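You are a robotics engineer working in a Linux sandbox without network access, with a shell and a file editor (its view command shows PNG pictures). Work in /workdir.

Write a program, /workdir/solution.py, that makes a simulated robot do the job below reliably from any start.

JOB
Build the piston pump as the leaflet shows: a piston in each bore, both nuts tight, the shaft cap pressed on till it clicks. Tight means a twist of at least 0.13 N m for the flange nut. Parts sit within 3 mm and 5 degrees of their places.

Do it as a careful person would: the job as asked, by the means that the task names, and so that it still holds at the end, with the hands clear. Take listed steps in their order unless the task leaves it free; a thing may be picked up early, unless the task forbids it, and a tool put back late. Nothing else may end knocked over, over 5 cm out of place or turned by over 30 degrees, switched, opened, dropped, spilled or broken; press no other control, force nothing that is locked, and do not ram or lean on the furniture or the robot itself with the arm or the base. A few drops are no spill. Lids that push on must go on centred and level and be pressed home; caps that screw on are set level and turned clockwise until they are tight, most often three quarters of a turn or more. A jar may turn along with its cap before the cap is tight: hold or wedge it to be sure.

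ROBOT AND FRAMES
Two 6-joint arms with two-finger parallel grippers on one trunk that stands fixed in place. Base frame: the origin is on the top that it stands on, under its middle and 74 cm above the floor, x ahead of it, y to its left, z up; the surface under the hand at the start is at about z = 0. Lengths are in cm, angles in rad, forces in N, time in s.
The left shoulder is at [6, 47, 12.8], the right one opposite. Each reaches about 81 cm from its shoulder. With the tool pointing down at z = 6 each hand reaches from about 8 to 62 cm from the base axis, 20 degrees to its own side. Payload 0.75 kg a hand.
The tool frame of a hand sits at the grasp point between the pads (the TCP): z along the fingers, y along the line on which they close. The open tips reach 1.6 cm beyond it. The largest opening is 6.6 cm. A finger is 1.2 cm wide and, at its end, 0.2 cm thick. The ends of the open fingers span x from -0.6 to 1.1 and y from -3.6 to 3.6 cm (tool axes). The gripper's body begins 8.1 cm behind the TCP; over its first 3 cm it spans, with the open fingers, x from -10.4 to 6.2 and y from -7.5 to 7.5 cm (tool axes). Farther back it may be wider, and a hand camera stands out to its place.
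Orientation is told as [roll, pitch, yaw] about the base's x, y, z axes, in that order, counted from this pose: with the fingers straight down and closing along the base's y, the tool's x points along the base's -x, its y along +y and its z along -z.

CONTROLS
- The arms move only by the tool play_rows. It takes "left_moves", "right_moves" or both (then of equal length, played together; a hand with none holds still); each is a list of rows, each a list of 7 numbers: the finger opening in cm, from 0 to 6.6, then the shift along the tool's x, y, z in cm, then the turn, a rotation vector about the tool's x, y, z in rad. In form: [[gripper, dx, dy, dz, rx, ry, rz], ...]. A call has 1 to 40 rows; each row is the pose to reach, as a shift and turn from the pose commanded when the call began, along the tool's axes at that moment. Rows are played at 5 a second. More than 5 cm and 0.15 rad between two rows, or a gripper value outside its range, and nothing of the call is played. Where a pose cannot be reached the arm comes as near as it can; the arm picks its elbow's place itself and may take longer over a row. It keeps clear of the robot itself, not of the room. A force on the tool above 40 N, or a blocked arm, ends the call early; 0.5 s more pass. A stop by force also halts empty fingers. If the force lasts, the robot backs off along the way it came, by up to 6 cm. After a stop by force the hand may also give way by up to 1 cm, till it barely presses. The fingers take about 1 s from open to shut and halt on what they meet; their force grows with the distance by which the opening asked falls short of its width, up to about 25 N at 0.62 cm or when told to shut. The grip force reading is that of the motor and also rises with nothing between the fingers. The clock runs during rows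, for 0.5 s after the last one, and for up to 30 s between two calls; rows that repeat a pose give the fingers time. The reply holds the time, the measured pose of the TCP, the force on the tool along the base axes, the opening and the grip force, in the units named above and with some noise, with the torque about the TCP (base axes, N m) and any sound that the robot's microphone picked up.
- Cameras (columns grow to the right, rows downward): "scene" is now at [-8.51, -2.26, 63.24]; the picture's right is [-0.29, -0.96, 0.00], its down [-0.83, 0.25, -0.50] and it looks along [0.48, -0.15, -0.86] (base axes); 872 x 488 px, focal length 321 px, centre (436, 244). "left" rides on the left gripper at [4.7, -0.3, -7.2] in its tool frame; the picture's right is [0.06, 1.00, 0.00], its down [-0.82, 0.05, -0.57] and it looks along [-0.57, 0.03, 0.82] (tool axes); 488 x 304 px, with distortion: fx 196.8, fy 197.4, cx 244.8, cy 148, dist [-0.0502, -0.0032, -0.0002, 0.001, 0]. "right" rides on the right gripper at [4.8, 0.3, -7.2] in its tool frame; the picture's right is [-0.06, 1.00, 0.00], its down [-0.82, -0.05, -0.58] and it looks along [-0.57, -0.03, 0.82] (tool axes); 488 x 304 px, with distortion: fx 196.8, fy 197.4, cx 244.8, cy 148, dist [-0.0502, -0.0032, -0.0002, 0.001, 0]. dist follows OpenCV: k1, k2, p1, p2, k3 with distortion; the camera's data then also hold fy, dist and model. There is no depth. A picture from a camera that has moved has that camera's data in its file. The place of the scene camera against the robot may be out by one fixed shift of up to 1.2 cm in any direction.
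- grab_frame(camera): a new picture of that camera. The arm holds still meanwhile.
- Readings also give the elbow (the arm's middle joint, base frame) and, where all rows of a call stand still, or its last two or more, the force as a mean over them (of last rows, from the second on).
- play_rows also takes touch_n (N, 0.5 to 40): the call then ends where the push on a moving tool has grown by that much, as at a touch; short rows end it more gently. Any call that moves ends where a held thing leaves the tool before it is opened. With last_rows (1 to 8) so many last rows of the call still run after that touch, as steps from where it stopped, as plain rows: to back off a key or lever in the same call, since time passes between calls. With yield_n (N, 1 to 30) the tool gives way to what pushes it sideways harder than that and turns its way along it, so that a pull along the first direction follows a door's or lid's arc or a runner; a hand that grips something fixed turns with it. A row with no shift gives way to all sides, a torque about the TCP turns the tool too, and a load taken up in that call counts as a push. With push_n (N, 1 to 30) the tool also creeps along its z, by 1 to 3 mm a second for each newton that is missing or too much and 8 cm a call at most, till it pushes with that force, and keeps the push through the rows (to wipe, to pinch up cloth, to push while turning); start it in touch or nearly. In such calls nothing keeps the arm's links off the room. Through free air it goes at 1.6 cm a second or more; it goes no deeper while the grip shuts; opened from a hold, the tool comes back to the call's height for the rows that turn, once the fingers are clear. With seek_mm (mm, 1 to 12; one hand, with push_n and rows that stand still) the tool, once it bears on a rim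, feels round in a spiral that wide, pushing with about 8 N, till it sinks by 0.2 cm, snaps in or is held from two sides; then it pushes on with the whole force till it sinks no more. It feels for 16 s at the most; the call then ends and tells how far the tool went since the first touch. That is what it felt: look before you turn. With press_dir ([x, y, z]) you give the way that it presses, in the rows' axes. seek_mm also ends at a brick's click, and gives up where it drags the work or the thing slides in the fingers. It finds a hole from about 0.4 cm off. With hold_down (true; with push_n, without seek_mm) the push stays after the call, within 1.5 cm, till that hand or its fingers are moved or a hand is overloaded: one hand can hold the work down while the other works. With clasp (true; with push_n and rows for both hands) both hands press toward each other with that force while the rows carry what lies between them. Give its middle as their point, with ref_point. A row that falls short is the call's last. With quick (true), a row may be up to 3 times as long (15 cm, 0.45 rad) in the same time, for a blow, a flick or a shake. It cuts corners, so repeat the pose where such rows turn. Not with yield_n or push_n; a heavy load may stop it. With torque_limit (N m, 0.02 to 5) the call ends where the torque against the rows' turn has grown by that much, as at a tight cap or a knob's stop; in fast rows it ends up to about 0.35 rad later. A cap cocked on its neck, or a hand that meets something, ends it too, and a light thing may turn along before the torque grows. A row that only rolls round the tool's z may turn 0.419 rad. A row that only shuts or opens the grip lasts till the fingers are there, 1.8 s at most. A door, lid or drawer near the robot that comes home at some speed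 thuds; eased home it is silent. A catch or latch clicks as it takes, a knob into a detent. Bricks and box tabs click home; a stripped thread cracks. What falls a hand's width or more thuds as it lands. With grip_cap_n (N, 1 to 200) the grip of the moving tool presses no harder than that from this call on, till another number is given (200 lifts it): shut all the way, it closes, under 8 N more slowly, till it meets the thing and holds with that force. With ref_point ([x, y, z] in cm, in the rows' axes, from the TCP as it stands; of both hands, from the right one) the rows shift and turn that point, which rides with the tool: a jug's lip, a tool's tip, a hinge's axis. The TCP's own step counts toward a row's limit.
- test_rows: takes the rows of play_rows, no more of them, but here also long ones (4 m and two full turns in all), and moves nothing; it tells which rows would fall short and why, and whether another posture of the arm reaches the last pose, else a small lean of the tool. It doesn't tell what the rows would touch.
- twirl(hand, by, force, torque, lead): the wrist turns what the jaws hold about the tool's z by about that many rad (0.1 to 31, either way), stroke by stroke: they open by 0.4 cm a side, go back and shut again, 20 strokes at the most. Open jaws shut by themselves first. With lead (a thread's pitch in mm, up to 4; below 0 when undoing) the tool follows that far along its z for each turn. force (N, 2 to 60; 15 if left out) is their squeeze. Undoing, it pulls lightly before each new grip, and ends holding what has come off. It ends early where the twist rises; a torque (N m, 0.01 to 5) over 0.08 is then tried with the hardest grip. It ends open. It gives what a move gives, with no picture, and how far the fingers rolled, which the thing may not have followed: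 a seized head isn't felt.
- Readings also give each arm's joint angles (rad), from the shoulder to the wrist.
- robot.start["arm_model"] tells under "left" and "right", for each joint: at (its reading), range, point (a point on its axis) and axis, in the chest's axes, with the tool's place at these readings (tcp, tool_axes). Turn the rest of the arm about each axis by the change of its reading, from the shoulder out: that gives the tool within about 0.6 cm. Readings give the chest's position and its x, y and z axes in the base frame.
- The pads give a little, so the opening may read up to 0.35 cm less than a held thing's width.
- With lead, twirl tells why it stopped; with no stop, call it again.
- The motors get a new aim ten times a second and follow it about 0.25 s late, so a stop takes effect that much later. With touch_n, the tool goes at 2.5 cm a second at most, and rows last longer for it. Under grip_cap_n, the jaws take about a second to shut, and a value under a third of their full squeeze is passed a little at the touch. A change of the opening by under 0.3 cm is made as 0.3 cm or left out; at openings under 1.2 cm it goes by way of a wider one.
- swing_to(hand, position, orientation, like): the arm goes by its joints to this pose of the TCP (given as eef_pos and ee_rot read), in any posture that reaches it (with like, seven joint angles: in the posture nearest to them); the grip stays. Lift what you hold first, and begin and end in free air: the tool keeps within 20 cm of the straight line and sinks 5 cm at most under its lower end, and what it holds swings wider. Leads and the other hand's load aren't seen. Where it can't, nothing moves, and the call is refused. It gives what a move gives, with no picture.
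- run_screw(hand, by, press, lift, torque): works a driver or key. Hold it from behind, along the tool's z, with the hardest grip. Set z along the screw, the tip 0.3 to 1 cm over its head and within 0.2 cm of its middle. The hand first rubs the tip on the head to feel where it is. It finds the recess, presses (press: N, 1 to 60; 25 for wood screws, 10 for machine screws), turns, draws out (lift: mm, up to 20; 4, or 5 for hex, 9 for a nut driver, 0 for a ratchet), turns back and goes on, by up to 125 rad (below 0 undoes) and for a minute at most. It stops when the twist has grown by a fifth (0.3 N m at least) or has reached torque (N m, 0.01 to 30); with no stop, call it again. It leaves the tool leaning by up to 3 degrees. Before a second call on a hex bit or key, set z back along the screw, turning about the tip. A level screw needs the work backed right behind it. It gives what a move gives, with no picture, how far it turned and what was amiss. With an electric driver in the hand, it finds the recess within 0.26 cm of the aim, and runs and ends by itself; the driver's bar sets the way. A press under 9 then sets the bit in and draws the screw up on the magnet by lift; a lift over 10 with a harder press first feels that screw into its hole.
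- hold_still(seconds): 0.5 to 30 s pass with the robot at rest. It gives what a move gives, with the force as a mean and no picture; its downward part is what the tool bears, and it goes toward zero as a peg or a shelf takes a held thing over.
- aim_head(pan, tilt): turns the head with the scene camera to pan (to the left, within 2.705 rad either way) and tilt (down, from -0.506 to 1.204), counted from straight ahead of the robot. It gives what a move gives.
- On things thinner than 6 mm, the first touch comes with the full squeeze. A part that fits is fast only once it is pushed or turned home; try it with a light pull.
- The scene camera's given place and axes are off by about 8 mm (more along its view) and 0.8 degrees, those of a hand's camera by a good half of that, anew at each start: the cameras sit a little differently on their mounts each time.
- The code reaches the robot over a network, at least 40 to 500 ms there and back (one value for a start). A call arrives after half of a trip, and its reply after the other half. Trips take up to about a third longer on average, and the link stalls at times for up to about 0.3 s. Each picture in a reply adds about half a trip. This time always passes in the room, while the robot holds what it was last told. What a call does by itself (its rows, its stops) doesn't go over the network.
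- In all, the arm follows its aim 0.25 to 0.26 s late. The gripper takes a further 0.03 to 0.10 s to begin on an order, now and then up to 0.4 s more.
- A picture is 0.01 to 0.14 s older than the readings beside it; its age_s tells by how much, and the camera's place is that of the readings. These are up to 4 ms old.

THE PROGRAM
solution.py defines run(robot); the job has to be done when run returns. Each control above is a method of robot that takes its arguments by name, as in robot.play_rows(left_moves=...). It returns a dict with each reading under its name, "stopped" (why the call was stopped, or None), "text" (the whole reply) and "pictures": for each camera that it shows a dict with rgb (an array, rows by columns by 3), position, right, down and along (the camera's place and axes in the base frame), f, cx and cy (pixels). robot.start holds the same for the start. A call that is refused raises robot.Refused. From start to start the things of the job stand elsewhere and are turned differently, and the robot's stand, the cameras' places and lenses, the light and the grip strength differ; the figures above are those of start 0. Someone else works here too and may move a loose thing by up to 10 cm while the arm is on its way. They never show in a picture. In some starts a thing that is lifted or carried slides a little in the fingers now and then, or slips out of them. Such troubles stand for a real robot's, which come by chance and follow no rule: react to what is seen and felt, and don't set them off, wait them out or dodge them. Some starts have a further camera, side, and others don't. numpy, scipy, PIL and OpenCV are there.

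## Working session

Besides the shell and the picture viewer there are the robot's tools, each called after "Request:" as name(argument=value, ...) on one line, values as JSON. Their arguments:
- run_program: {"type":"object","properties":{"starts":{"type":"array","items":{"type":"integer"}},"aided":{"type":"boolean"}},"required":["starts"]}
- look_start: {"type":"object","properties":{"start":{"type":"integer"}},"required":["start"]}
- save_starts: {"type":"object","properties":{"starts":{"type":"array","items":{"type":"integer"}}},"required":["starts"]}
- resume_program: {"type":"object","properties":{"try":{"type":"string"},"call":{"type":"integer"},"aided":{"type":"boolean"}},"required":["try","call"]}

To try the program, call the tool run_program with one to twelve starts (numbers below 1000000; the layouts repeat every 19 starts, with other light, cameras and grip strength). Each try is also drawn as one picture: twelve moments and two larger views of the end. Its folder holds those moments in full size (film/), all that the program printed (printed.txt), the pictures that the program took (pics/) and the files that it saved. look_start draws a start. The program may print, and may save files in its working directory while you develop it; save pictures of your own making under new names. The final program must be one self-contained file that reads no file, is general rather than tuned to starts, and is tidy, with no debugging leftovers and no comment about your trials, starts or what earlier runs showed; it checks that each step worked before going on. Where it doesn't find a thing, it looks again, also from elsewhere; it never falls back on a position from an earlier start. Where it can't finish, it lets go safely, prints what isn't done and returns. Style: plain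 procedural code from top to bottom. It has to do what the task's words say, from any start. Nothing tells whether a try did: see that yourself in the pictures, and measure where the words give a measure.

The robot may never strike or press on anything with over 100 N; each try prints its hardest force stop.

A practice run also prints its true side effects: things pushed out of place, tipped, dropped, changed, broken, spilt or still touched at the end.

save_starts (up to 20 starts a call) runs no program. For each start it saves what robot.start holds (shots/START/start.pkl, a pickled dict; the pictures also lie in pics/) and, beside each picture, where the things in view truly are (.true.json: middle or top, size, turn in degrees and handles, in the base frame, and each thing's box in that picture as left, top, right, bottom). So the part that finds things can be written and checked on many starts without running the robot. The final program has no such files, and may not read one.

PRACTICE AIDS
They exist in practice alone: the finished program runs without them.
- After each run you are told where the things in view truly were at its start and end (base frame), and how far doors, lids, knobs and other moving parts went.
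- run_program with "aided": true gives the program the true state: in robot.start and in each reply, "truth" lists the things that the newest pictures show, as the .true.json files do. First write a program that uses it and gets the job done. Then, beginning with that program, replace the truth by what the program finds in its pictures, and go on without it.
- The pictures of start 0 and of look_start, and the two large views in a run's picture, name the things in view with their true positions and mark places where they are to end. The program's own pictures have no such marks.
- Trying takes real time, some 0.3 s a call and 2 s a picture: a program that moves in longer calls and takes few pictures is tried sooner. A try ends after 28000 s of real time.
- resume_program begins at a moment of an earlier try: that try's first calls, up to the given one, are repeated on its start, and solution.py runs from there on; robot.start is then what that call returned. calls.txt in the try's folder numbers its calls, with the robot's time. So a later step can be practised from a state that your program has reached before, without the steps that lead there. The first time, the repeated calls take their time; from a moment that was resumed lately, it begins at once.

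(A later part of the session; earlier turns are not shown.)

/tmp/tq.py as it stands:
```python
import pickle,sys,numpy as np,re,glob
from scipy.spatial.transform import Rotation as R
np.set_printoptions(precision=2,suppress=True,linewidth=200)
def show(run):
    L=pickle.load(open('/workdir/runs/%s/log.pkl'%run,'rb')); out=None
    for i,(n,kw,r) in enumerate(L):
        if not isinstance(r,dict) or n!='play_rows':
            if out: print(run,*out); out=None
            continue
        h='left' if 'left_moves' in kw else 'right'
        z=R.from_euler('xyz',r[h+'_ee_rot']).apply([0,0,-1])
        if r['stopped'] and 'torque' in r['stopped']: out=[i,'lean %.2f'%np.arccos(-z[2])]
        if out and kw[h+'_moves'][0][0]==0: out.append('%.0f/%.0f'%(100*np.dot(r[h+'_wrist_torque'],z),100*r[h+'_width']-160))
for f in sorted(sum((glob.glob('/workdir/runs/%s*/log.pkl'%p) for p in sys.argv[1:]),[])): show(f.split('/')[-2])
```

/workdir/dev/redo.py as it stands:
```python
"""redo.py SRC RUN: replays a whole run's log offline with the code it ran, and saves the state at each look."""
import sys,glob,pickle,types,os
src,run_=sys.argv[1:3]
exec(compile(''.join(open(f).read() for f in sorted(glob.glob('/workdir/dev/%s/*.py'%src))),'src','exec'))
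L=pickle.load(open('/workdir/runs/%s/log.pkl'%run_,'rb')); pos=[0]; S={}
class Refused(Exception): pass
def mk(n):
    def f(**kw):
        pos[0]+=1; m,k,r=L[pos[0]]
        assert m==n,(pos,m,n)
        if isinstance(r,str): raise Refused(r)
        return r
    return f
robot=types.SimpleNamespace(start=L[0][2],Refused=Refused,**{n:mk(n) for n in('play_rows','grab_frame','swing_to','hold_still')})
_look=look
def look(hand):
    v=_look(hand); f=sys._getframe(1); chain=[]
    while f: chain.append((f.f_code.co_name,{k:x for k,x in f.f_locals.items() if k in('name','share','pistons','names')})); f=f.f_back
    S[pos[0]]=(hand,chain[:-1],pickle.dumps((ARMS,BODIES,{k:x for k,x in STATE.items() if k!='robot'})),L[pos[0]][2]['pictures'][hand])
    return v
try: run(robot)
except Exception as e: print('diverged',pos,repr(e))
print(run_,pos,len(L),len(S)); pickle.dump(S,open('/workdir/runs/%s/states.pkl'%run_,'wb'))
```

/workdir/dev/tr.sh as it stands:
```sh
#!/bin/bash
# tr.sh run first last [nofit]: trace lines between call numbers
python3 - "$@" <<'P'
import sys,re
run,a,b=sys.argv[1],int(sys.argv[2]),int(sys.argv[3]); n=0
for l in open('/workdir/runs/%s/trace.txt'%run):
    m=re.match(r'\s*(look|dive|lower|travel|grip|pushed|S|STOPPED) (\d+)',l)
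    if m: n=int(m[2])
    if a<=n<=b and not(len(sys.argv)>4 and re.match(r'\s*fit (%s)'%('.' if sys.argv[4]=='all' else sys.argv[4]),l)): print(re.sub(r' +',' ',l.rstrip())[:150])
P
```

Request:
run_program(starts=[126,127,128,129,130,131,132,133,137,139,77,93])

```text
start 126: the program ran to its end; ended at 1768 s after 932 calls; force stops 0; side effects: none; picture: runs/076_start126/film.png
truly, at the start (base frame, cm): valve plate middle [46.2, 25.2, 2.7], turned -83.0 degrees; cylinder barrel middle [18.4, -13.2, 2.5], turned -128.0 degrees; guide collar middle [26.2, -30.5, 1.9], turned -128.0 degrees; retainer plate middle [47.2, 16.8, 2.6], turned -83.0 degrees; piston middle [19.8, 20.2, 3.6], turned -75.0 degrees; piston middle [20.9, 16.4, 3.6], turned -75.0 degrees; drive shaft middle [19.4, -39.2, 6.6], turned -128.0 degrees; thrust plate middle [48.2, 8.3, 2.7], turned -83.0 degrees; shaft bearing middle [22.6, -34.8, 1.8], turned -128.0 degrees; pump housing middle [38.9, -30.3, 4.9], turned -83.0 degrees; flange nut middle [22.4, -27.6, 1.9], turned -128.0 degrees; piston holder middle [17.9, 19.7, 1.5], turned -75.0 degrees; plate holder middle [47.2, 16.8, 1.4], turned -83.0 degrees; leaflet middle [66.4, -8.9, 13.3], turned -90.0 degrees; shaft holder middle [21.0, -33.5, 2.0], turned -128.0 degrees
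truly, at the end (base frame, cm): valve plate middle [28.5, -5.0, 4.3], turned -91.0 degrees; cylinder barrel middle [28.5, -5.0, 7.1], turned -142.0 degrees; guide collar middle [28.5, -4.9, 9.3], turned -116.0 degrees; retainer plate middle [28.5, -5.0, 9.8], turned -91.0 degrees; drive shaft middle [28.5, -5.0, 11.0], turned -103.0 degrees; thrust plate middle [28.6, -5.0, 10.7], turned -83.0 degrees; shaft bearing middle [28.6, -5.0, 11.6], turned -101.0 degrees; pump housing middle [28.6, -4.9, 8.9], turned -90.0 degrees; flange nut middle [28.5, -11.8, 5.9], turned -90.0 degrees; flange nut middle [28.5, 1.8, 5.9], turned 68.0 degrees; shaft cap middle [28.6, -5.0, 15.8], turned -118.0 degrees; shaft holder middle [21.0, -33.5, 2.0], turned -128.0 degrees
32 FOUND shaft rack None [ 21.42 -33.74   0.    -0.     0.    -2.24]
735 MISHAP shaft rack ['carry', 'take', 'check_place'] [ 21.45 -33.74   0.  ]
739 FOUND nut 2 shaft rack [ 19.84 -31.8    1.2   -0.    -0.    -2.24]
741 MISHAP nut 2 ['carry', 'take', 'check_place'] [ 19.82 -31.77   1.2 ]
749 FOUND nut 2 None [ 19.97 -34.87   1.22   0.01  -0.02   0.87]
929 TEXT heard: snap
932 END OK

start 127: the program ran to its end; ended at 1421 s after 872 calls; force stops 0; side effects: none; picture: runs/076_start127/film.png
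truly, at the start (base frame, cm): valve plate middle [42.3, 18.6, 2.7], turned -78.0 degrees; cylinder barrel middle [15.8, -10.1, 2.5], turned -100.0 degrees; guide collar middle [15.9, -22.4, 1.9], turned -86.0 degrees; retainer plate middle [44.2, 10.3, 2.6], turned -78.0 degrees; piston middle [26.8, 22.2, 3.6], turned -104.0 degrees; piston middle [25.9, 18.3, 3.6], turned -104.0 degrees; piston middle [24.9, 14.4, 3.6], turned -104.0 degrees; piston middle [24.0, 10.5, 3.6], turned -104.0 degrees; piston middle [30.3, 19.3, 3.6], turned -104.0 degrees; piston middle [29.3, 15.4, 3.6], turned -104.0 degrees; piston middle [28.4, 11.5, 3.6], turned -104.0 degrees; drive shaft middle [16.6, -33.4, 6.6], turned -86.0 degrees; thrust plate middle [46.0, 2.0, 2.7], turned -78.0 degrees; shaft bearing middle [16.0, -27.9, 1.8], turned -86.0 degrees; pump housing middle [39.6, -19.1, 4.9], turned -78.0 degrees; flange nut middle [11.1, -22.7, 1.9], turned -86.0 degrees
truly, at the end (base frame, cm): valve plate middle [28.5, -5.0, 4.3], turned -90.0 degrees; cylinder barrel middle [28.5, -5.0, 7.1], turned -90.0 degrees; guide collar middle [28.5, -4.9, 9.3], turned -89.0 degrees; retainer plate middle [28.5, -4.9, 9.8], turned -90.0 degrees; drive shaft middle [28.5, -5.0, 11.0], turned -74.0 degrees; thrust plate middle [28.5, -5.0, 10.7], turned -77.0 degrees; shaft bearing middle [28.6, -5.0, 11.6], turned -93.0 degrees; pump housing middle [28.5, -5.0, 8.9], turned -90.0 degrees; flange nut middle [28.5, -11.8, 5.9], turned -70.0 degrees; flange nut middle [28.5, 1.8, 5.9], turned -111.0 degrees; shaft cap middle [28.6, -5.0, 15.8], turned -31.0 degrees; shaft holder middle [14.0, -28.1, 2.0], turned -87.0 degrees
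32 FOUND shaft rack None [ 13.41 -28.23  -0.    -0.    -0.    -1.52]
869 TEXT heard: snap
872 END OK

start 128: the program ran to its end; ended at 2007 s after 980 calls; force stops 0; side effects: none; picture: runs/076_start128/film.png
truly, at the start (base frame, cm): valve plate middle [39.0, 23.7, 2.7], turned -66.0 degrees; cylinder barrel middle [21.6, -19.7, 2.5], turned -105.0 degrees; guide collar middle [19.9, -35.0, 1.9], turned -56.0 degrees; retainer plate middle [42.4, 16.0, 2.6], turned -66.0 degrees; piston middle [14.4, 24.0, 3.6], turned -123.0 degrees; piston middle [12.2, 20.7, 3.6], turned -123.0 degrees; piston middle [10.0, 17.3, 3.6], turned -123.0 degrees; piston middle [7.8, 14.0, 3.6], turned -123.0 degrees; piston middle [16.6, 20.2, 3.6], turned -123.0 degrees; piston middle [14.4, 16.8, 3.6], turned -123.0 degrees; piston middle [12.3, 13.5, 3.6], turned -123.0 degrees; drive shaft middle [26.1, -44.1, 6.6], turned -56.0 degrees; thrust plate middle [45.9, 8.2, 2.7], turned -66.0 degrees; shaft bearing middle [22.8, -39.6, 1.8], turned -56.0 degrees; pump housing middle [37.4, -26.1, 4.9], turned -81.0 degrees; flange nut middle [16.0, -37.6, 1.9], turned -56.0 degrees
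truly, at the end (base frame, cm): drive shaft middle [28.5, -5.0, 11.0], turned -8.0 degrees; pump housing middle [28.5, -5.1, 8.9], turned -90.0 degrees; flange nut middle [28.5, -11.8, 5.9], turned -157.0 degrees; flange nut middle [28.5, 1.8, 5.9], turned -41.0 degrees; shaft cap middle [28.5, -5.0, 15.8], turned 4.0 degrees; shaft holder middle [21.1, -40.8, 2.0], turned -57.0 degrees
598 STOPPED 598 stopped in row 6 (right hand): the held thing left the tool; the commanded pose is now the
598 MISHAP housing ['slide', 'follow', 'send'] [ 37.2  -27.87   4.11]
607 FOUND housing None [ 36.8  -28.22   0.02  -0.    -0.     1.62]
792 MISHAP nut 2 ['carry', 'take', 'check_place'] [ 20.6  -42.11   1.2 ]
800 FOUND nut 2 None [ 22.65 -38.45   1.14  -0.    -0.01   0.05]
977 TEXT heard: snap
980 END OK

start 129: the program ran to its end; ended at 1658 s after 885 calls; force stops 0; side effects: none; picture: runs/076_start129/film.png
truly, at the start (base frame, cm): valve plate middle [41.5, 29.1, 2.7], turned -97.0 degrees; cylinder barrel middle [13.6, -21.4, 2.5], turned -77.0 degrees; guide collar middle [25.6, -31.2, 1.9], turned -92.0 degrees; retainer plate middle [40.5, 20.6, 2.6], turned -97.0 degrees; piston middle [17.7, 19.1, 3.6], turned -128.0 degrees; piston middle [15.2, 15.9, 3.6], turned -128.0 degrees; piston middle [12.8, 12.8, 3.6], turned -128.0 degrees; piston middle [10.3, 9.6, 3.6], turned -128.0 degrees; piston middle [19.6, 15.1, 3.6], turned -128.0 degrees; piston middle [17.2, 11.9, 3.6], turned -128.0 degrees; piston middle [14.7, 8.7, 3.6], turned -128.0 degrees; drive shaft middle [25.2, -42.2, 6.6], turned -92.0 degrees; thrust plate middle [39.5, 12.2, 2.7], turned -97.0 degrees; shaft bearing middle [25.2, -36.7, 1.8], turned -92.0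 degrees; pump housing middle [43.9, -19.7, 4.9], turned -58.0 degrees; flange nut middle [20.8, -31.0, 1.9], turned -92.0 degrees
truly, at the end (base frame, cm): drive shaft middle [28.5, -5.0, 11.0], turned -40.0 degrees; pump housing middle [28.6, -5.0, 8.9], turned -90.0 degrees; flange nut middle [28.5, -11.8, 5.9], turned -69.0 degrees; flange nut middle [28.5, 1.8, 5.9], turned -39.0 degrees; shaft cap middle [28.6, -5.0, 15.8], turned -68.0 degrees; shaft holder middle [23.2, -36.6, 2.0], turned -93.0 degrees
842 MISHAP cap ['carry', 'take', 'check_place'] [ 20.39 -41.1    1.2 ]
850 FOUND cap None [ 22.61 -33.74   1.15   0.01  -0.     0.04]
882 TEXT heard: snap
885 END OK

start 130: the program ran to its end; ended at 1677 s after 888 calls; force stops 0; side effects: none; picture: runs/076_start130/film.png
truly, at the start (base frame, cm): valve plate middle [46.2, 30.4, 2.7], turned -89.0 degrees; cylinder barrel middle [12.6, -20.5, 2.5], turned -77.0 degrees; guide collar middle [26.2, -24.2, 1.9], turned -80.0 degrees; retainer plate middle [46.4, 21.9, 2.6], turned -89.0 degrees; piston middle [14.2, 14.9, 3.6], turned -89.0 degrees; piston middle [14.3, 10.9, 3.6], turned -89.0 degrees; piston middle [14.3, 6.9, 3.6], turned -89.0 degrees; piston middle [14.4, 2.9, 3.6], turned -89.0 degrees; piston middle [18.2, 13.0, 3.6], turned -89.0 degrees; piston middle [18.3, 9.0, 3.6], turned -89.0 degrees; piston middle [18.3, 5.0, 3.6], turned -89.0 degrees; drive shaft middle [28.2, -35.0, 6.6], turned -80.0 degrees; thrust plate middle [46.6, 13.4, 2.7], turned -89.0 degrees; shaft bearing middle [27.0, -29.6, 1.8], turned -80.0 degrees; pump housing middle [42.6, -32.0, 4.9], turned -107.0 degrees; flange nut middle [21.5, -25.0, 1.9], turned -80.0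 degrees
truly, at the end (base frame, cm): drive shaft middle [28.5, -5.0, 11.0], turned -45.0 degrees; pump housing middle [28.5, -5.0, 8.9], turned -90.0 degrees; flange nut middle [28.5, -11.8, 5.9], turned -72.0 degrees; flange nut middle [28.5, 1.8, 5.9], turned -113.0 degrees; shaft cap middle [28.5, -5.0, 15.8], turned -60.0 degrees; shaft holder middle [25.0, -30.0, 2.0], turned -80.0 degrees; plate holder middle [46.4, 21.9, 1.4], turned -88.0 degrees
885 TEXT heard: snap
888 END OK

start 131: the program ran to its end; ended at 1780 s after 970 calls; force stops 0; side effects: none; picture: runs/076_start131/film.png
truly, at the start (base frame, cm): valve plate middle [44.0, 23.7, 2.7], turned -95.0 degrees; cylinder barrel middle [25.3, -22.6, 2.5], turned -67.0 degrees; guide collar middle [13.7, -19.4, 1.9], turned -98.0 degrees; retainer plate middle [43.3, 15.2, 2.6], turned -95.0 degrees; piston middle [12.7, 21.7, 3.6], turned -88.0 degrees; piston middle [12.8, 17.7, 3.6], turned -88.0 degrees; piston middle [13.0, 13.7, 3.6], turned -88.0 degrees; piston middle [13.1, 9.7, 3.6], turned -88.0 degrees; piston middle [16.8, 19.9, 3.6], turned -88.0 degrees; piston middle [16.9, 15.9, 3.6], turned -88.0 degrees; piston middle [17.0, 11.9, 3.6], turned -88.0 degrees; drive shaft middle [12.2, -30.3, 6.6], turned -98.0 degrees; thrust plate middle [42.6, 6.8, 2.7], turned -95.0 degrees; shaft bearing middle [12.7, -24.9, 1.8], turned -98.0 degrees; pump housing middle [46.7, -25.0, 4.9], turned -97.0 degrees; flange nut middle [8.9, -18.8, 1.9], turned -98.0 degrees
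truly, at the end (base frame, cm): valve plate middle [28.5, -5.0, 4.3], turned -87.0 degrees; cylinder barrel middle [28.5, -5.0, 7.1], turned -30.0 degrees; guide collar middle [28.5, -5.0, 9.3], turned -96.0 degrees; retainer plate middle [28.6, -5.0, 9.8], turned 21.0 degrees; piston middle [27.3, -3.2, 8.1], turned -63.0 degrees; piston middle [26.4, -4.8, 8.1], turned -80.0 degrees; piston middle [27.1, -6.5, 8.1], turned -101.0 degrees; piston middle [28.8, -7.0, 8.1], turned -71.0 degrees; piston middle [30.3, -6.0, 8.1], turned -71.0 degrees; piston middle [30.5, -4.2, 8.1], turned -102.0 degrees; drive shaft middle [28.5, -5.0, 11.0], turned -99.0 degrees; thrust plate middle [28.5, -5.0, 10.7], turned -139.0 degrees; shaft bearing middle [28.5, -5.0, 11.6], turned -96.0 degrees; pump housing middle [28.5, -5.0, 8.9], turned -90.0 degrees; flange nut middle [28.5, -11.8, 5.9], turned -132.0 degrees; flange nut middle [28.5, 1.8, 5.9], turned -158.0 degrees
125 FOUND retainer None [18.68 -4.41 -0.04 -0.01  0.    0.59]
333 MISHAP piston 5 ['press_in', 'press', 'check_seats'] 
337 FOUND piston 5 barrel [28.78 -7.42  7.98 -0.05 -0.02  1.12]
915 MISHAP nut 2 ['fit_nut', 'tighten', 'check_nut'] [28.86  1.37  5.42]
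920 FOUND nut 2 base [28.84  1.35  5.24 -0.01 -0.02 -1.69]
967 TEXT heard: snap
970 END OK

start 132: the program ran to its end; ended at 1686 s after 901 calls; force stops 0; side effects: none; picture: runs/076_start132/film.png
truly, at the start (base frame, cm): valve plate middle [33.3, -33.5, 2.7], turned 117.0 degrees; cylinder barrel middle [27.8, 13.4, 2.5], turned 133.0 degrees; guide collar middle [9.7, 20.3, 1.9], turned 112.0 degrees; retainer plate middle [29.4, -26.0, 2.6], turned 117.0 degrees; piston middle [45.5, -4.9, 3.6], turned 154.0 degrees; piston middle [41.9, -3.1, 3.6], turned 154.0 degrees; piston middle [38.3, -1.4, 3.6], turned 154.0 degrees; piston middle [34.7, 0.4, 3.6], turned 154.0 degrees; piston middle [41.9, -7.6, 3.6], turned 154.0 degrees; piston middle [38.4, -5.9, 3.6], turned 154.0 degrees; piston middle [34.8, -4.1, 3.6], turned 154.0 degrees; drive shaft middle [5.6, 30.5, 6.6], turned 112.0 degrees; thrust plate middle [25.4, -18.4, 2.7], turned 117.0 degrees; shaft bearing middle [7.9, 25.5, 1.8], turned 112.0 degrees; pump housing middle [-8.0, 14.6, 4.9], turned 165.0 degrees; flange nut middle [14.2, 22.1, 1.9], turned 112.0 degrees
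truly, at the end (base frame, cm): drive shaft middle [18.7, -2.5, 11.0], turned 108.0 degrees; pump housing middle [18.7, -2.6, 8.9], turned 135.0 degrees; flange nut middle [13.9, 2.3, 5.9], turned 96.0 degrees; flange nut middle [23.5, -7.3, 5.9], turned 77.0 degrees; shaft cap middle [18.7, -2.5, 15.8], turned 100.0 degrees; plate holder middle [29.4, -26.0, 1.4], turned 117.0 degrees
32 FOUND shaft rack None [ 9.39 26.25  0.    0.    0.    1.95]
548 MISHAP nut 1 ['install', 'carry', 'take'] [13.97 21.88  1.2 ]
552 FOUND nut 1 shaft rack [14.19 22.13  1.18  0.   -0.    1.96]
706 MISHAP nut 2 ['install', 'carry', 'take'] [12.41 26.77  1.21]
710 FOUND nut 2 shaft rack [12.31 26.79  1.19  0.   -0.    1.96]
898 TEXT heard: snap
901 END OK

start 133: the program ran to its end; ended at 1426 s after 913 calls; force stops 0; side effects: none; picture: runs/076_start133/film.png
truly, at the start (base frame, cm): valve plate middle [43.1, 32.2, 2.7], turned -99.0 degrees; cylinder barrel middle [9.4, -13.6, 2.5], turned -91.0 degrees; guide collar middle [19.4, -20.8, 1.9], turned -91.0 degrees; retainer plate middle [41.8, 23.8, 2.6], turned -99.0 degrees; piston middle [3.4, 19.0, 3.6], turned -106.0 degrees; piston middle [2.3, 15.2, 3.6], turned -106.0 degrees; piston middle [6.7, 16.0, 3.6], turned -106.0 degrees; drive shaft middle [19.2, -31.8, 6.6], turned -91.0 degrees; thrust plate middle [40.5, 15.4, 2.7], turned -99.0 degrees; shaft bearing middle [19.1, -26.3, 1.8], turned -91.0 degrees; pump housing middle [31.3, -31.8, 4.9], turned -99.0 degrees; flange nut middle [14.6, -20.7, 1.9], turned -91.0 degrees; flange nut middle [14.5, -25.7, 1.9], turned -91.0 degrees; shaft cap middle [14.2, -30.6, 2.2], turned -91.0 degrees; plate holder middle [41.8, 23.8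, 1.4], turned -99.0 degrees; shaft holder middle [17.1, -26.2, 2.0], turned -91.0 degrees
truly, at the end (base frame, cm): valve plate middle [23.5, 0.0, 4.3], turned -90.0 degrees; cylinder barrel middle [23.5, 0.0, 7.1], turned -91.0 degrees; guide collar middle [23.6, 0.1, 9.3], turned -94.0 degrees; retainer plate middle [23.6, 0.0, 9.8], turned -142.0 degrees; piston middle [22.6, 2.0, 8.1], turned -55.0 degrees; piston middle [21.5, 0.6, 8.1], turned -107.0 degrees; piston middle [25.2, -1.3, 8.1], turned -81.0 degrees; drive shaft middle [23.5, 0.0, 11.0], turned -62.0 degrees; thrust plate middle [23.5, 0.0, 10.7], turned -111.0 degrees; shaft bearing middle [23.5, 0.0, 11.6], turned -68.0 degrees; pump housing middle [23.6, 0.0, 8.9], turned -90.0 degrees; flange nut middle [23.5, -6.8, 5.9], turned -67.0 degrees; flange nut middle [23.5, 6.8, 5.9], turned -85.0 degrees; shaft cap middle [23.5, 0.0, 15.8], turned -93.0 degrees; shaft holder middle [17.1, -26.2, 2.0], turned -91.0 degrees; plate holder middle [41.8, 23.9, 1.4], turned -99.0 degrees
368 MISHAP piston 3 ['carry', 'put', 'insert'] [21.87  2.33 11.21]
385 FOUND piston 3 None [32.12  5.86 -0.09 -0.    0.01  0.04]
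910 TEXT heard: snap
913 END OK

start 137: the program ran to its end; ended at 1713 s after 910 calls; force stops 0; side effects: none; picture: runs/076_start137/film.png
truly, at the start (base frame, cm): valve plate middle [1.6, -30.3, 2.7], turned 77.0 degrees; cylinder barrel middle [33.0, 10.9, 2.5], turned 97.0 degrees; retainer plate middle [3.6, -22.0, 2.6], turned 77.0 degrees; drive shaft middle [20.7, 29.1, 6.6], turned 87.0 degrees; thrust plate middle [5.6, -13.8, 2.7], turned 77.0 degrees; shaft bearing middle [20.6, 23.6, 1.8], turned 87.0 degrees; pump housing middle [1.4, 25.9, 4.9], turned 104.0 degrees; piston holder middle [20.6, -28.0, 1.5], turned 100.0 degrees; shaft holder middle [22.6, 23.5, 2.0], turned 87.0 degrees
truly, at the end (base frame, cm): valve plate middle [16.5, 0.0, 4.3], turned 90.0 degrees; cylinder barrel middle [16.5, 0.0, 7.1], turned 92.0 degrees; retainer plate middle [16.5, 0.0, 9.8], turned 92.0 degrees; drive shaft middle [16.5, -0.1, 11.0], turned 51.0 degrees; thrust plate middle [16.5, 0.0, 10.7], turned 79.0 degrees; shaft bearing middle [16.6, -0.1, 11.6], turned 65.0 degrees; pump housing middle [16.5, -0.1, 8.9], turned 89.0 degrees; flange nut middle [16.5, 6.8, 5.9], turned 59.0 degrees; flange nut middle [16.5, -6.8, 5.9], turned 82.0 degrees; shaft cap middle [16.5, -0.1, 15.8], turned 50.0 degrees; piston holder middle [20.6, -28.0, 1.5], turned 100.0 degrees; shaft holder middle [22.6, 23.6, 2.0], turned 88.0 degrees
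32 FOUND barrel None [33.28 10.73 -0.    0.   -0.    0.79]
907 TEXT heard: snap
910 END OK

start 139: the program ran to its end; ended at 578 s after 241 calls; force stops 0; side effects: none; picture: runs/076_start139/film.png
truly, at the start (base frame, cm): valve plate middle [29.0, -44.7, 2.7], turned 96.0 degrees; cylinder barrel middle [61.4, 1.3, 2.5], turned 121.0 degrees; guide collar middle [64.0, 13.9, 1.9], turned 104.0 degrees; retainer plate middle [28.1, -36.2, 2.6], turned 96.0 degrees; piston middle [50.8, -43.9, 3.6], turned 57.0 degrees; piston middle [53.0, -40.6, 3.6], turned 57.0 degrees; piston middle [55.1, -37.2, 3.6], turned 57.0 degrees; piston middle [57.3, -33.8, 3.6], turned 57.0 degrees; piston middle [48.5, -40.1, 3.6], turned 57.0 degrees; piston middle [50.7, -36.7, 3.6], turned 57.0 degrees; piston middle [52.8, -33.4, 3.6], turned 57.0 degrees; drive shaft middle [61.4, 24.6, 6.6], turned 104.0 degrees; thrust plate middle [27.2, -27.8, 2.7], turned 96.0 degrees; shaft bearing middle [62.9, 19.3, 1.8], turned 104.0 degrees; pump housing middle [40.6, 12.7, 4.9], turned 72.0 degrees; flange nut middle [68.7, 15.1, 1.9], turned 104.0 degrees
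truly, at the end (base frame, cm): valve plate middle [46.5, -10.0, 4.3], turned 90.0 degrees; cylinder barrel middle [64.4, -1.2, 2.5], turned 126.0 degrees; guide collar middle [64.0, 13.9, 1.9], turned 104.0 degrees; retainer plate middle [28.1, -36.2, 2.6], turned 96.0 degrees; piston middle [50.8, -43.9, 3.6], turned 57.0 degrees; piston middle [53.0, -40.6, 3.6], turned 57.0 degrees; piston middle [55.1, -37.2, 3.6], turned 57.0 degrees; piston middle [57.3, -33.8, 3.6], turned 57.0 degrees; piston middle [48.5, -40.1, 3.6], turned 57.0 degrees; piston middle [50.7, -36.7, 3.6], turned 57.0 degrees; piston middle [52.8, -33.4, 3.6], turned 57.0 degrees; drive shaft middle [61.4, 24.6, 6.6], turned 104.0 degrees; thrust plate middle [27.2, -27.8, 2.7], turned 96.0 degrees; shaft bearing middle [62.9, 19.3, 1.8], turned 104.0 degrees; pump housing middle [40.6, 12.7, 4.9], turned 72.0 degrees; flange nut middle [68.7, 15.1, 1.9], turned 104.0 degrees
61 STOPPED 61 stopped in row 6 (left hand): the held thing left the tool; the commanded pose is now the 
61 MISHAP barrel ['take', 'heave', 'send'] [66.04  0.05 14.88]
241 FAIL barrel error("OpenCV(4.12.0) /io/opencv/modules/imgproc/src/imgwarp.cpp:1703: error: (-215:Assertion failed) !_map1.empty() in function 'remap'\n") [('find_fallen', 1557), ('fallen_guesses', 1471), ('unexplained', 1418), 
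241 EXC barrel error("OpenCV(4.12.0) /io/opencv/modules/imgproc/src/imgwarp.cpp:1703: error: (-215:Assertion failed) !_map1.empty() in function 'remap'\n") [('find_fallen', 1557), ('fallen_guesses', 1471), ('unexplained', 1418), (

start 77: the program ran to its end; ended at 1705 s after 904 calls; force stops 0; side effects: none; picture: runs/076_start77/film.png
truly, at the start (base frame, cm): valve plate middle [44.5, 35.6, 2.7], turned -88.0 degrees; cylinder barrel middle [15.8, -10.8, 2.5], turned -86.0 degrees; guide collar middle [26.6, -25.2, 1.9], turned -125.0 degrees; retainer plate middle [44.8, 27.1, 2.6], turned -88.0 degrees; piston middle [7.7, 27.0, 3.6], turned -78.0 degrees; piston middle [8.5, 23.1, 3.6], turned -78.0 degrees; piston middle [9.3, 19.2, 3.6], turned -78.0 degrees; piston middle [10.2, 15.3, 3.6], turned -78.0 degrees; piston middle [12.0, 25.9, 3.6], turned -78.0 degrees; piston middle [12.8, 22.0, 3.6], turned -78.0 degrees; piston middle [13.7, 18.1, 3.6], turned -78.0 degrees; drive shaft middle [20.3, -34.3, 6.6], turned -125.0 degrees; thrust plate middle [45.1, 18.6, 2.7], turned -88.0 degrees; shaft bearing middle [23.3, -29.6, 1.8], turned -125.0 degrees; pump housing middle [46.8, -22.3, 4.9], turned -81.0 degrees; flange nut middle [22.6, -22.5, 1.9], turned -125.0 degrees
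truly, at the end (base frame, cm): valve plate middle [28.5, 5.0, 4.3], turned -90.0 degrees; cylinder barrel middle [28.5, 5.0, 7.1], turned -89.0 degrees; retainer plate middle [28.5, 5.1, 9.8], turned -141.0 degrees; piston middle [30.6, 5.5, 8.1], turned -45.0 degrees; piston middle [26.5, 5.5, 8.1], turned -58.0 degrees; piston middle [28.5, 2.9, 8.1], turned -65.0 degrees; piston middle [30.2, 3.7, 8.1], turned -56.0 degrees; drive shaft middle [28.5, 5.0, 11.0], turned -98.0 degrees; thrust plate middle [28.5, 5.0, 10.7], turned -133.0 degrees; pump housing middle [28.5, 5.0, 8.9], turned -89.0 degrees; flange nut middle [28.5, -1.8, 5.9], turned -70.0 degrees; flange nut middle [28.5, 11.8, 5.9], turned -147.0 degrees; shaft cap middle [28.5, 5.0, 15.8], turned -32.0 degrees; shaft holder middle [21.5, -28.5, 2.0], turned -125.0 degrees; plate holder middle [44.7, 27.1, 1.4], turned -88.0 degrees
42 FOUND valve plate plate rack [42.79 36.77  2.4   0.   -0.   -1.5 ]
546 MISHAP shaft rack ['carry', 'take', 'check_place'] [ 20.97 -27.88   0.01]
550 FOUND nut 1 shaft rack [ 21.8  -21.86   1.2   -0.    -0.    -2.17]
552 MISHAP nut 1 ['carry', 'take', 'check_place'] [ 21.83 -21.89   1.19]
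560 FOUND nut 1 None [ 22.5  -26.82   1.19   0.01  -0.01   1.04]
901 TEXT heard: snap
904 END OK

start 93: the program ran to its end; ended at 1528 s after 934 calls; force stops 0; side effects: none; picture: runs/076_start93/film.png
truly, at the start (base frame, cm): valve plate middle [44.0, 23.7, 2.7], turned -95.0 degrees; cylinder barrel middle [25.3, -22.6, 2.5], turned -67.0 degrees; guide collar middle [13.7, -19.4, 1.9], turned -98.0 degrees; retainer plate middle [43.3, 15.2, 2.6], turned -95.0 degrees; piston middle [13.1, 9.7, 3.6], turned -88.0 degrees; piston middle [16.9, 15.9, 3.6], turned -88.0 degrees; piston middle [17.0, 11.9, 3.6], turned -88.0 degrees; drive shaft middle [12.2, -30.3, 6.6], turned -98.0 degrees; thrust plate middle [42.6, 6.8, 2.7], turned -95.0 degrees; shaft bearing middle [12.7, -24.9, 1.8], turned -98.0 degrees; pump housing middle [46.7, -25.0, 4.9], turned -97.0 degrees; flange nut middle [8.9, -18.8, 1.9], turned -98.0 degrees; flange nut middle [8.2, -23.7, 1.9], turned -98.0 degrees; shaft cap middle [7.4, -28.7, 2.2], turned -98.0 degrees; plate holder middle [43.3, 15.2, 1.4], turned -95.0 degrees; piston holder middle [14.9, 15.8, 1.5], turned -88.0 degrees
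truly, at the end (base frame, cm): valve plate middle [28.5, -5.0, 4.3], turned -89.0 degrees; cylinder barrel middle [28.5, -5.0, 7.1], turned -34.0 degrees; guide collar middle [28.5, -4.9, 9.3], turned -103.0 degrees; retainer plate middle [28.5, -4.9, 9.8], turned -137.0 degrees; drive shaft middle [28.5, -4.9, 11.0], turned -104.0 degrees; thrust plate middle [28.5, -5.0, 10.7], turned -131.0 degrees; shaft bearing middle [28.5, -4.9, 11.6], turned -102.0 degrees; pump housing middle [28.5, -5.0, 8.9], turned -90.0 degrees; flange nut middle [28.5, -11.8, 5.9], turned -130.0 degrees; flange nut middle [28.5, 1.8, 5.9], turned -157.0 degrees; shaft cap middle [28.5, -4.9, 15.8], turned -107.0 degrees
32 FOUND shaft rack None [ 10.47 -25.    -0.     0.     0.    -1.72]
877 MISHAP cap ['carry', 'put', 'insert'] [28.46 -5.56 17.67]
895 FOUND cap None [ 16.96 -15.37  -0.09  -0.01  -0.     0.09]
931 TEXT heard: snap
934 END OK
```

```bash
cd /workdir/dev; ./tr.sh 076_start139 50 130 'base|rack|fingers|housing|ev|valve|LOSE' | grep -v "dive\|lower" | cut -c1-130 | head -120; grep "FAIL" /workdir/runs/076_start139/trace.txt | cut -c1-600
```

```text
 grip 50 6.6 -> width 6.6 force 0.0
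 slide 51 [46.53 -9.58 9. ]
 look 52 right
 rests valve plate [ 0.02 -0.04 0.01 -0.01 -0. 0. ]
== checkpoint s0 call 52 t 84.6 cpu 12
STEP 1 barrel
HAND OVER barrel
TAKE barrel left tilt 0.90 [61.26 1.82 -0. ]
 travel 53 right [ 32. -47. 36.] miss [-0.08 0.09 -0.05] t 94.5
 travel 54 left [53.25 5.69 13.8 ] miss [ 0.09 -0. -0.04] t 99.6
 look 55 left
 fit left fingers 0.87/1.00 [-0. 0. 0.01 -0. -0. 0. ]
 fit barrel 0.59/0.94 [-0.25 -0.47 0.18 -0. 0. 0. ]
 fit barrel 0.61/0.94 [-0.23 -0.48 0.15 -0. 0. 0. ]
 travel 56 left [61.57 1.8 9.84] miss [ 0.01 -0.14 -0.15] t 102.0
 look 58 left
 fit left fingers 0.87/1.00 [-0. -0. 0. -0. -0. -0.]
 fit barrel 0.48/0.91 [-0.01 -0.06 0. 0. 0. -0. ]
 fit barrel 0.49/0.91 [-0.02 -0.05 -0. 0. 0.01 -0. ]
 grip 60 0 -> width 5.75 force 25.8
!! STOPPED 61 stopped in row 6 (left hand): the held thing left the tool; the commanded pose is now the
!! MISHAP barrel ['take', 'heave', 'send'] [66.04 0.05 14.88]
== checkpoint mishap61 call 61 t 110.2 cpu 17
 grip 62 1.2 -> width 1.2 force 0.2
 slide 63 [64.73 1.06 24.66]
 LOOK AT [66.04 0.05 0. ] 24 0
 travel 65 left [49.5 12.98 24. ] miss [-0.04 -0. 0.14] t 118.1
 look 66 left
 fit shaft rack 0.70/0.97 [0.16 0.05 0.03 0. 0. 0. ]
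 LOOK AT [62.49 1.63 2.5 ] 8 0
 travel 67 left [55.47 7.26 10.5 ] miss [ 0.1 -0.02 -0.05] t 122.0
 look 68 left
 fit shaft rack 0.64/0.54 [-0.01 0.04 0.04 -0. -0. -0. ]
 LOOK AT [58.99 3.76 6.87] 8 0
 travel 69 left [52.02 9.45 14.87] miss [ 0.17 -0. 0.17] t 124.5
 look 70 left
 fit shaft rack 0.68/0.77 [-0.02 -0.03 0.04 -0. -0. -0. ]
 fit barrel 0.21/1.00 [-1.48 -1.6 0.07 -0.08 0.08 0.02]
 fit barrel 0.21/1.00 [ 0. 0. 1.47 -0.13 -0.23 -0.39]
 fit barrel 0.28/1.00 [-3.3 0.01 -0.2 0.04 0.05 0.09]
 fit barrel 0.18/1.00 [-1.21 1.28 0.58 0.08 0.37 -0.3 ]
 fit barrel 0.22/1.00 [-4.11 1.29 -0.19 -0. 0.55 0.09]
 fit barrel 0.26/1.00 [ 1.02 1.24 -0.06 0.07 0.05 0.01]
 fit barrel 0.28/1.00 [-0.92 1.81 0.01 0.06 -0.03 -0.23]
 fit barrel 0.23/1.00 [ 0.84 -0.09 1.81 0.2 -0.14 0.11]
 LOOK AT [75.04 0.05 0. ] 24 0
 travel 71 left [52.71 15.23 24. ] miss [ 0.01 -0.14 0.16] t 128.2
 look 72 left
 fit shaft rack 0.70/0.96 [ 0.08 0.04 -0.04 0. -0. 0. ]
 LOOK AT [65.23 -0.39 2.5 ] 8 0
 travel 73 left [55.86 7.11 10.5 ] miss [ 0.13 0. -0.19] t 132.3
 look 74 left
 fit shaft rack 0.65/0.48 [-0.03 0.01 0.05 -0. -0. -0. ]
 LOOK AT [57.04 0.05 0. ] 24 0
 travel 75 left [43.79 12.23 24. ] miss [0.08 0.02 0.12] t 135.8
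 look 76 left
 fit shaft rack 0.66/1.00 [ 0.03 0.01 -0. 0. 0. 0. ]
 LOOK AT [66.04 12.05 0. ] 24 0
 travel 77 left [50.48 21.1 24. ] miss [-0.03 -0.13 0.12] t 140.4
 look 78 left
 fit shaft rack 0.64/0.99 [ 0.08 0.06 -0.08 0. -0. 0. ]
 LOOK AT [ 66.04 -11.95 0. ] 24 0
 travel 79 left [32. 47. 36.] miss [0.12 0.14 0.06] t 145.6
 travel 80 right [ 50.5 -21.03 24. ] miss [-0.19 0.09 0.32] t 149.1
 look 81 right
 travel 82 right [ 9.31 -9.14 36. ] miss [-0.46 -0.08 0.07] t 154.7
 look 83 right
 travel 84 right [ -6.68 -19.81 36. ] miss [-0.31 -0.04 -0.08] t 160.1
 look 85 right
 travel 86 right [ 34.19 -57.26 36. ] miss [-0.15 0.1 0.16] t 167.8
 look 87 right
 fit piston rack 0.56/0.79 [-0.09 0.01 -0.08 -0. 0. 0. ]
 LOOK AT [ 25.89 -73.8 2.87] 8 0
 travel 88 right [ 24.1 -71.39 10.87] miss [-0.06 -0.08 0.12] t 174.8
 look 89 right
 fit barrel 0.04/1.00 [ 0.35 0.54 -0.23 0.03 -0.02 -0.06]
 fit barrel 0.05/1.00 [ 0.07 0.09 -0.22 0. -0. -0.04]
 fit barrel 0.18/0.97 [-1.8 -1.45 -0.07 0. -0.01 0.09]
 fit barrel 0.07/0.89 [ 0.36 0.41 -0.23 0.08 -0.07 0.04]
 fit barrel 0.53/1.00 [-1.2 0.86 -1.32 0.06 0.49 -0.01]
 fit barrel 0.08/1.00 [-2.3 0.72 -1.73 -0.01 -0.02 -0.15]
 fit barrel 0.19/0.97 [-1.48 -2.05 0.06 0.06 0.02 0.01]
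 fit barrel 0.08/0.89 [ 0.58 -0.64 -0.39 -0.03 -0.06 -0.11]
 fit barrel 0.05/1.00 [-1.03 -1.04 -1.32 -0.1 0.37 0.07]
 fit barrel 0.34/0.82 [-0.11 -0.78 0.1 0.12 0.02 0.1 ]
 fit barrel 0.29/1.00 [-1.41 0.31 -0.49 -0.02 -0.06 -0.11]
 LOOK AT [ 25.89 -73.8 2.87] 8 0.9
 travel 90 right [ 22.89 -73.7 10.87] miss [ 0. -0.08 0.22] t 180.0
 look 91 right
 fit barrel 0.08/1.00 [ 0.06 -0.06 -0.12 0. 0. -0. ]
 fit barrel 0.08/1.00 [ 0.06 -0.07 -0.12 0. 0. -0. ]
 fit barrel 0.08/1.00 [ 0.08 -0.15 -0.11 0. 0. -0. ]
 fit barrel 0.56/1.00 [-0.15 -0.1 -0.22 -0. 0.06 -0. ]
 fit barrel 0.56/1.00 [-0.2 -0.04 -0.2 0.02 0.06 -0. ]
 fit barrel 0.59/1.00 [ 0.28 0.25 -0.78 -0.1 0.06 0.01]
 fit barrel 0.44/1.00 [-1.15 -0.06 0.83 -0.1 0.06 -0.04]
 fit barrel 0.61/1.00 [ 1.15 0.28 -0.3 -0. 0.06 -0.02]
 fit barrel 0.61/1.00 [ 1.1 -0.46 -0.29 0.02 0.07 -0.15]
 fit barrel 0.68/1.00 [-1.33 1.54 -0.81 -0.09 0.06 0.07]
 fit barrel 0.61/1.00 [-0.35 -0.19 0.07 -0.04 -0.03 0. ]
 fit barrel 0.42/0.77 [-2.83 0.14 0.21 0.12 0.08 -0.11]
 fit barrel 0.73/1.00 [-1.72 -0.42 -0.62 -0.11 -0.01 0.03]
 fit barrel 0.14/1.00 [ 0.13 -0.15 -0.06 -0.02 -0.04 -0.02]
 LOOK AT [ 25.89 -73.8 2.87] 8 -0.9
 travel 92 right [ 26.67 -70.9 10.87] miss [ 0.05 -0.01 0.19] t 187.5
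 look 93 right
 fit barrel 0.07/1.00 [-0.08 -0.03 -0.2 0. 0. 0.01]
 fit barrel 0.07/1.00 [-0.08 -0.03 -0.2 0. 0. 0.01]
 fit barrel 0.10/1.00 [-0.93 -1.16 -0.08 0. 0. -0.26]
 fit barrel 0.22/1.00 [-0.04 0.38 -0.1 0.02 0.01 0.06]
 fit barrel 0.10/0.84 [ 0.33 0.33 -0.23 0.13 -0.14 0.01]
 fit barrel 0.08/1.00 [-0.46 -0.87 -0.32 0.01 -0.01 -0. ]
 fit barrel 0.07/1.00 [-0.42 -0.91 -0.07 -0.04 0.02 -0.01]
 fit barrel 0.24/1.00 [-0.27 0.43 -0.5 0.05 0.11 0.06]
 fit barrel 0.24/0.84 [-1.64 -0.98 -0.48 0.11 0.03 -0.08]
 fit barrel 0.10/1.00 [ 1.2 -1.11 -0.84 -0.02 -0.14 0.06]
 fit barrel 0.07/1.00 [-0.72 -0.84 0. -0.11 0.03 -0.15]
 fit barrel 0.21/0.97 [ 0.62 -0.08 -0.91 0.17 0.17 0.12]
 fit barrel 0.10/1.00 [ 0.5 -0.95 -0.05 -0.13 -0.21 0.21]
 fit barrel 0.14/1.00 [ 2.23 -0.6 1.13 -0.05 -0.03 -0.04]
!! FAIL barrel error("OpenCV(4.12.0) /io/opencv/modules/imgproc/src/imgwarp.cpp:1703: error: (-215:Assertion failed) !_map1.empty() in function 'remap'\n") [('find_fallen', 1557), ('fallen_guesses', 1471), ('unexplained', 1418), ('visible_edges', 636), ('sample', 619)]
```

```bash
cd /workdir/dev && (python3 redo.py src_v16 076_start139 > /tmp/redo139.txt 2>&1; tail -5 /tmp/redo139.txt) ; python3 /tmp/tq.py 076 | cut -c1-150
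```

```text
diverged [241] error("OpenCV(4.12.0) /io/opencv/modules/imgproc/src/imgwarp.cpp:1703: error: (-215:Assertion failed) !_map1.empty() in function 'remap'\n")
076_start139 [241] 242 106
076_start126 723 lean 0.15 12/7 -18/7 -27/7 -28/7 -26/7
076_start126 890 lean 0.07 27/1 -7/1 -25/0 -31/1 -30/1
076_start127 680 lean 0.12 -2/4 -24/0 -32/4 -29/4 -37/8
076_start127 830 lean 0.05 23/0 -4/0 -22/0 -22/0 -28/4 -32/4 -27/4
076_start128 779 lean 0.04 25/2 -2/2 -24/2 -30/2 -38/2 -37/3
076_start128 937 lean 0.16 39/3 -0/3 -11/2 -33/2 -45/3 -42/3
076_start129 680 lean 0.09 19/0 -9/0 -34/0 -32/1 -29/1
076_start129 828 lean 0.15 16/2 -20/2 -23/2 -28/4 -37/4 -42/4
076_start130 689 lean 0.10 22/2 -5/0 -20/0 -30/2 -35/2 -39/3
076_start130 841 lean 0.10 27/0 -7/0 -22/0 -29/2 -35/2 -37/2
076_start131 760 lean 0.11 29/1 -1/1 -21/0 -28/1 -37/2 -38/2
076_start131 907 lean 0.12 0/4 -23/4 -21/5 -25/5 -27/7 -29/5
076_start131 927 lean 0.12 15/5 -10/5 -26/5 -33/5 -33/5
076_start132 692 lean 0.07 23/3 -9/3 -27/3 -34/3 -36/3
076_start132 857 lean 0.06 3/3 -26/3 -27/3 -34/3
076_start133 717 lean 0.09 7/0 -17/0 -25/3 -26/3 -31/3
076_start133 866 lean 0.21 11/3 -13/3 -27/3 -25/3 -24/7 -29/7 -30/7 -33/10
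076_start137 716 lean 0.15 22/-2 -4/-2 -22/-2 -30/2 -37/2 -34/2
076_start137 863 lean 0.19 10/5 -22/5 -26/5 -29/5 -32/8
076_start77 695 lean 0.08 24/-1 -3/-1 -29/2 -35/2 -43/2
076_start77 861 lean 0.12 15/2 -17/2 -30/2 -25/2 -35/2
076_start93 685 lean 0.11 21/3 -11/-1 -17/-1 -28/3 -32/3 -38/3
076_start93 842 lean 0.04 17/3 -15/3 -20/3 -29/3 -33/3 -34/3
```

```bash
cd /workdir/dev; ls; ls /workdir/runs/076_start139 | head -100; wc -l src/*.py
```

```text
V0.pkl
V1.pkl
V2.pkl
V3.pkl
crop.py
d1.py
d10.py
d2.py
d3.py
d4.py
d5.py
d6.py
d7.py
d8.py
d9.py
dl.py
e1.py
e10.py
e11.py
e12.py
e13.py
e14.py
e15.py
e16.py
e17.py
e18.py
e19.py
e2.py
e20.py
e21.py
e22.py
e23.py
e24.py
e25.py
e26.py
e27.py
e28.py
e29.py
e3.py
e30.py
e31.py
e32.py
e33.py
e34.py
e35.py
e36.py
e37.py
e38.py
e39.py
e40.py
e41.py
e42.py
ed.py
f1.py
f2.py
g1.py
g2.py
g20.py
g21.py
g22.py
g3.py
g4.py
g5.py
g6.py
g7.py
g8.py
g9.py
h1.py
h2.py
harness.py
holds.py
ins.py
k1.py
k2.py
k3.py
k4.py
k5.py
kin.py
lib.py
mc.py
mk.sh
mont.py
o1.py
o2.py
o3.py
o4.py
o5.py
o6.py
o7.py
off.py
p.json
p1.py
p10.py
p11.py
p12.py
p13.py
p14.py
p15.py
p16.py
p17.py
p18.py
p19.py
p2.py
p20.py
p21.py
p22.py
p23.py
p3.py
p4.py
p5.py
p6.py
p7.py
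p8.py
p9.py
pd.py
pw.py
q1.py
q2.py
q3.py
q4.py
q5.py
q6.py
r1.py
r10.py
r11.py
r12.py
r2.py
r3.py
r4.py
r5.py
r6.py
r7.py
r8.py
r9.py
redo.py
redo_r.py
replay.py
res.py
rot.py
s1.py
s2.py
s3.py
s4.py
src
src_v1
src_v10
src_v11
src_v12
src_v13
src_v14
src_v15
src_v16
src_v2
src_v3
src_v4
src_v5
src_v6
src_v7
src_v8
src_v9
stat2.py
stat3.py
t1.py
t10.py
t11.py
t2.py
t20.py
t3.py
t4.py
t5.py
t6.py
tr.sh
u1.py
und.py
v1.py
v2.py
v3.py
v4.py
v5.py
x1.py
x2.py
x3.py
x4.py
xlib.py
calls.txt
ck.pkl
film
film.png
log.pkl
o006.jpg
o008.jpg
o010.jpg
o012.jpg
o014.jpg
o016.jpg
o019.jpg
o021.jpg
o023.jpg
o025.jpg
o027.jpg
o029.jpg
o032.jpg
o034.jpg
o038.jpg
o040.jpg
o042.jpg
o049.jpg
o052.jpg
o055.jpg
o058.jpg
o066.jpg
o068.jpg
o070.jpg
o072.jpg
o074.jpg
o076.jpg
o078.jpg
o081.jpg
o083.jpg
o085.jpg
o087.jpg
o089.jpg
o091.jpg
o093.jpg
o095.jpg
o097.jpg
o099.jpg
o102.jpg
o104.jpg
o106.jpg
o108.jpg
o110.jpg
o112.jpg
o114.jpg
o116.jpg
o118.jpg
o120.jpg
o122.jpg
o124.jpg
o126.jpg
o128.jpg
o131.jpg
o133.jpg
o135.jpg
o137.jpg
o139.jpg
o141.jpg
o143.jpg
o145.jpg
o147.jpg
o149.jpg
o151.jpg
o153.jpg
o155.jpg
o157.jpg
o159.jpg
o161.jpg
o163.jpg
o165.jpg
o167.jpg
o169.jpg
o171.jpg
o173.jpg
o175.jpg
o178.jpg
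o180.jpg
o182.jpg
o184.jpg
o186.jpg
o189.jpg
o191.jpg
o193.jpg
o195.jpg
o197.jpg
o199.jpg
o201.jpg
o203.jpg
o205.jpg
o207.jpg
o209.jpg
o211.jpg
o213.jpg
o215.jpg
o217.jpg
   244 src/a_geometry.py
   311 src/b_arm.py
   247 src/c_vision.py
   231 src/d_find.py
   314 src/e_plan.py
   323 src/f_search.py
   386 src/g_work.py
   171 src/h_special.py
    53 src/i_main.py
  2280 total
```

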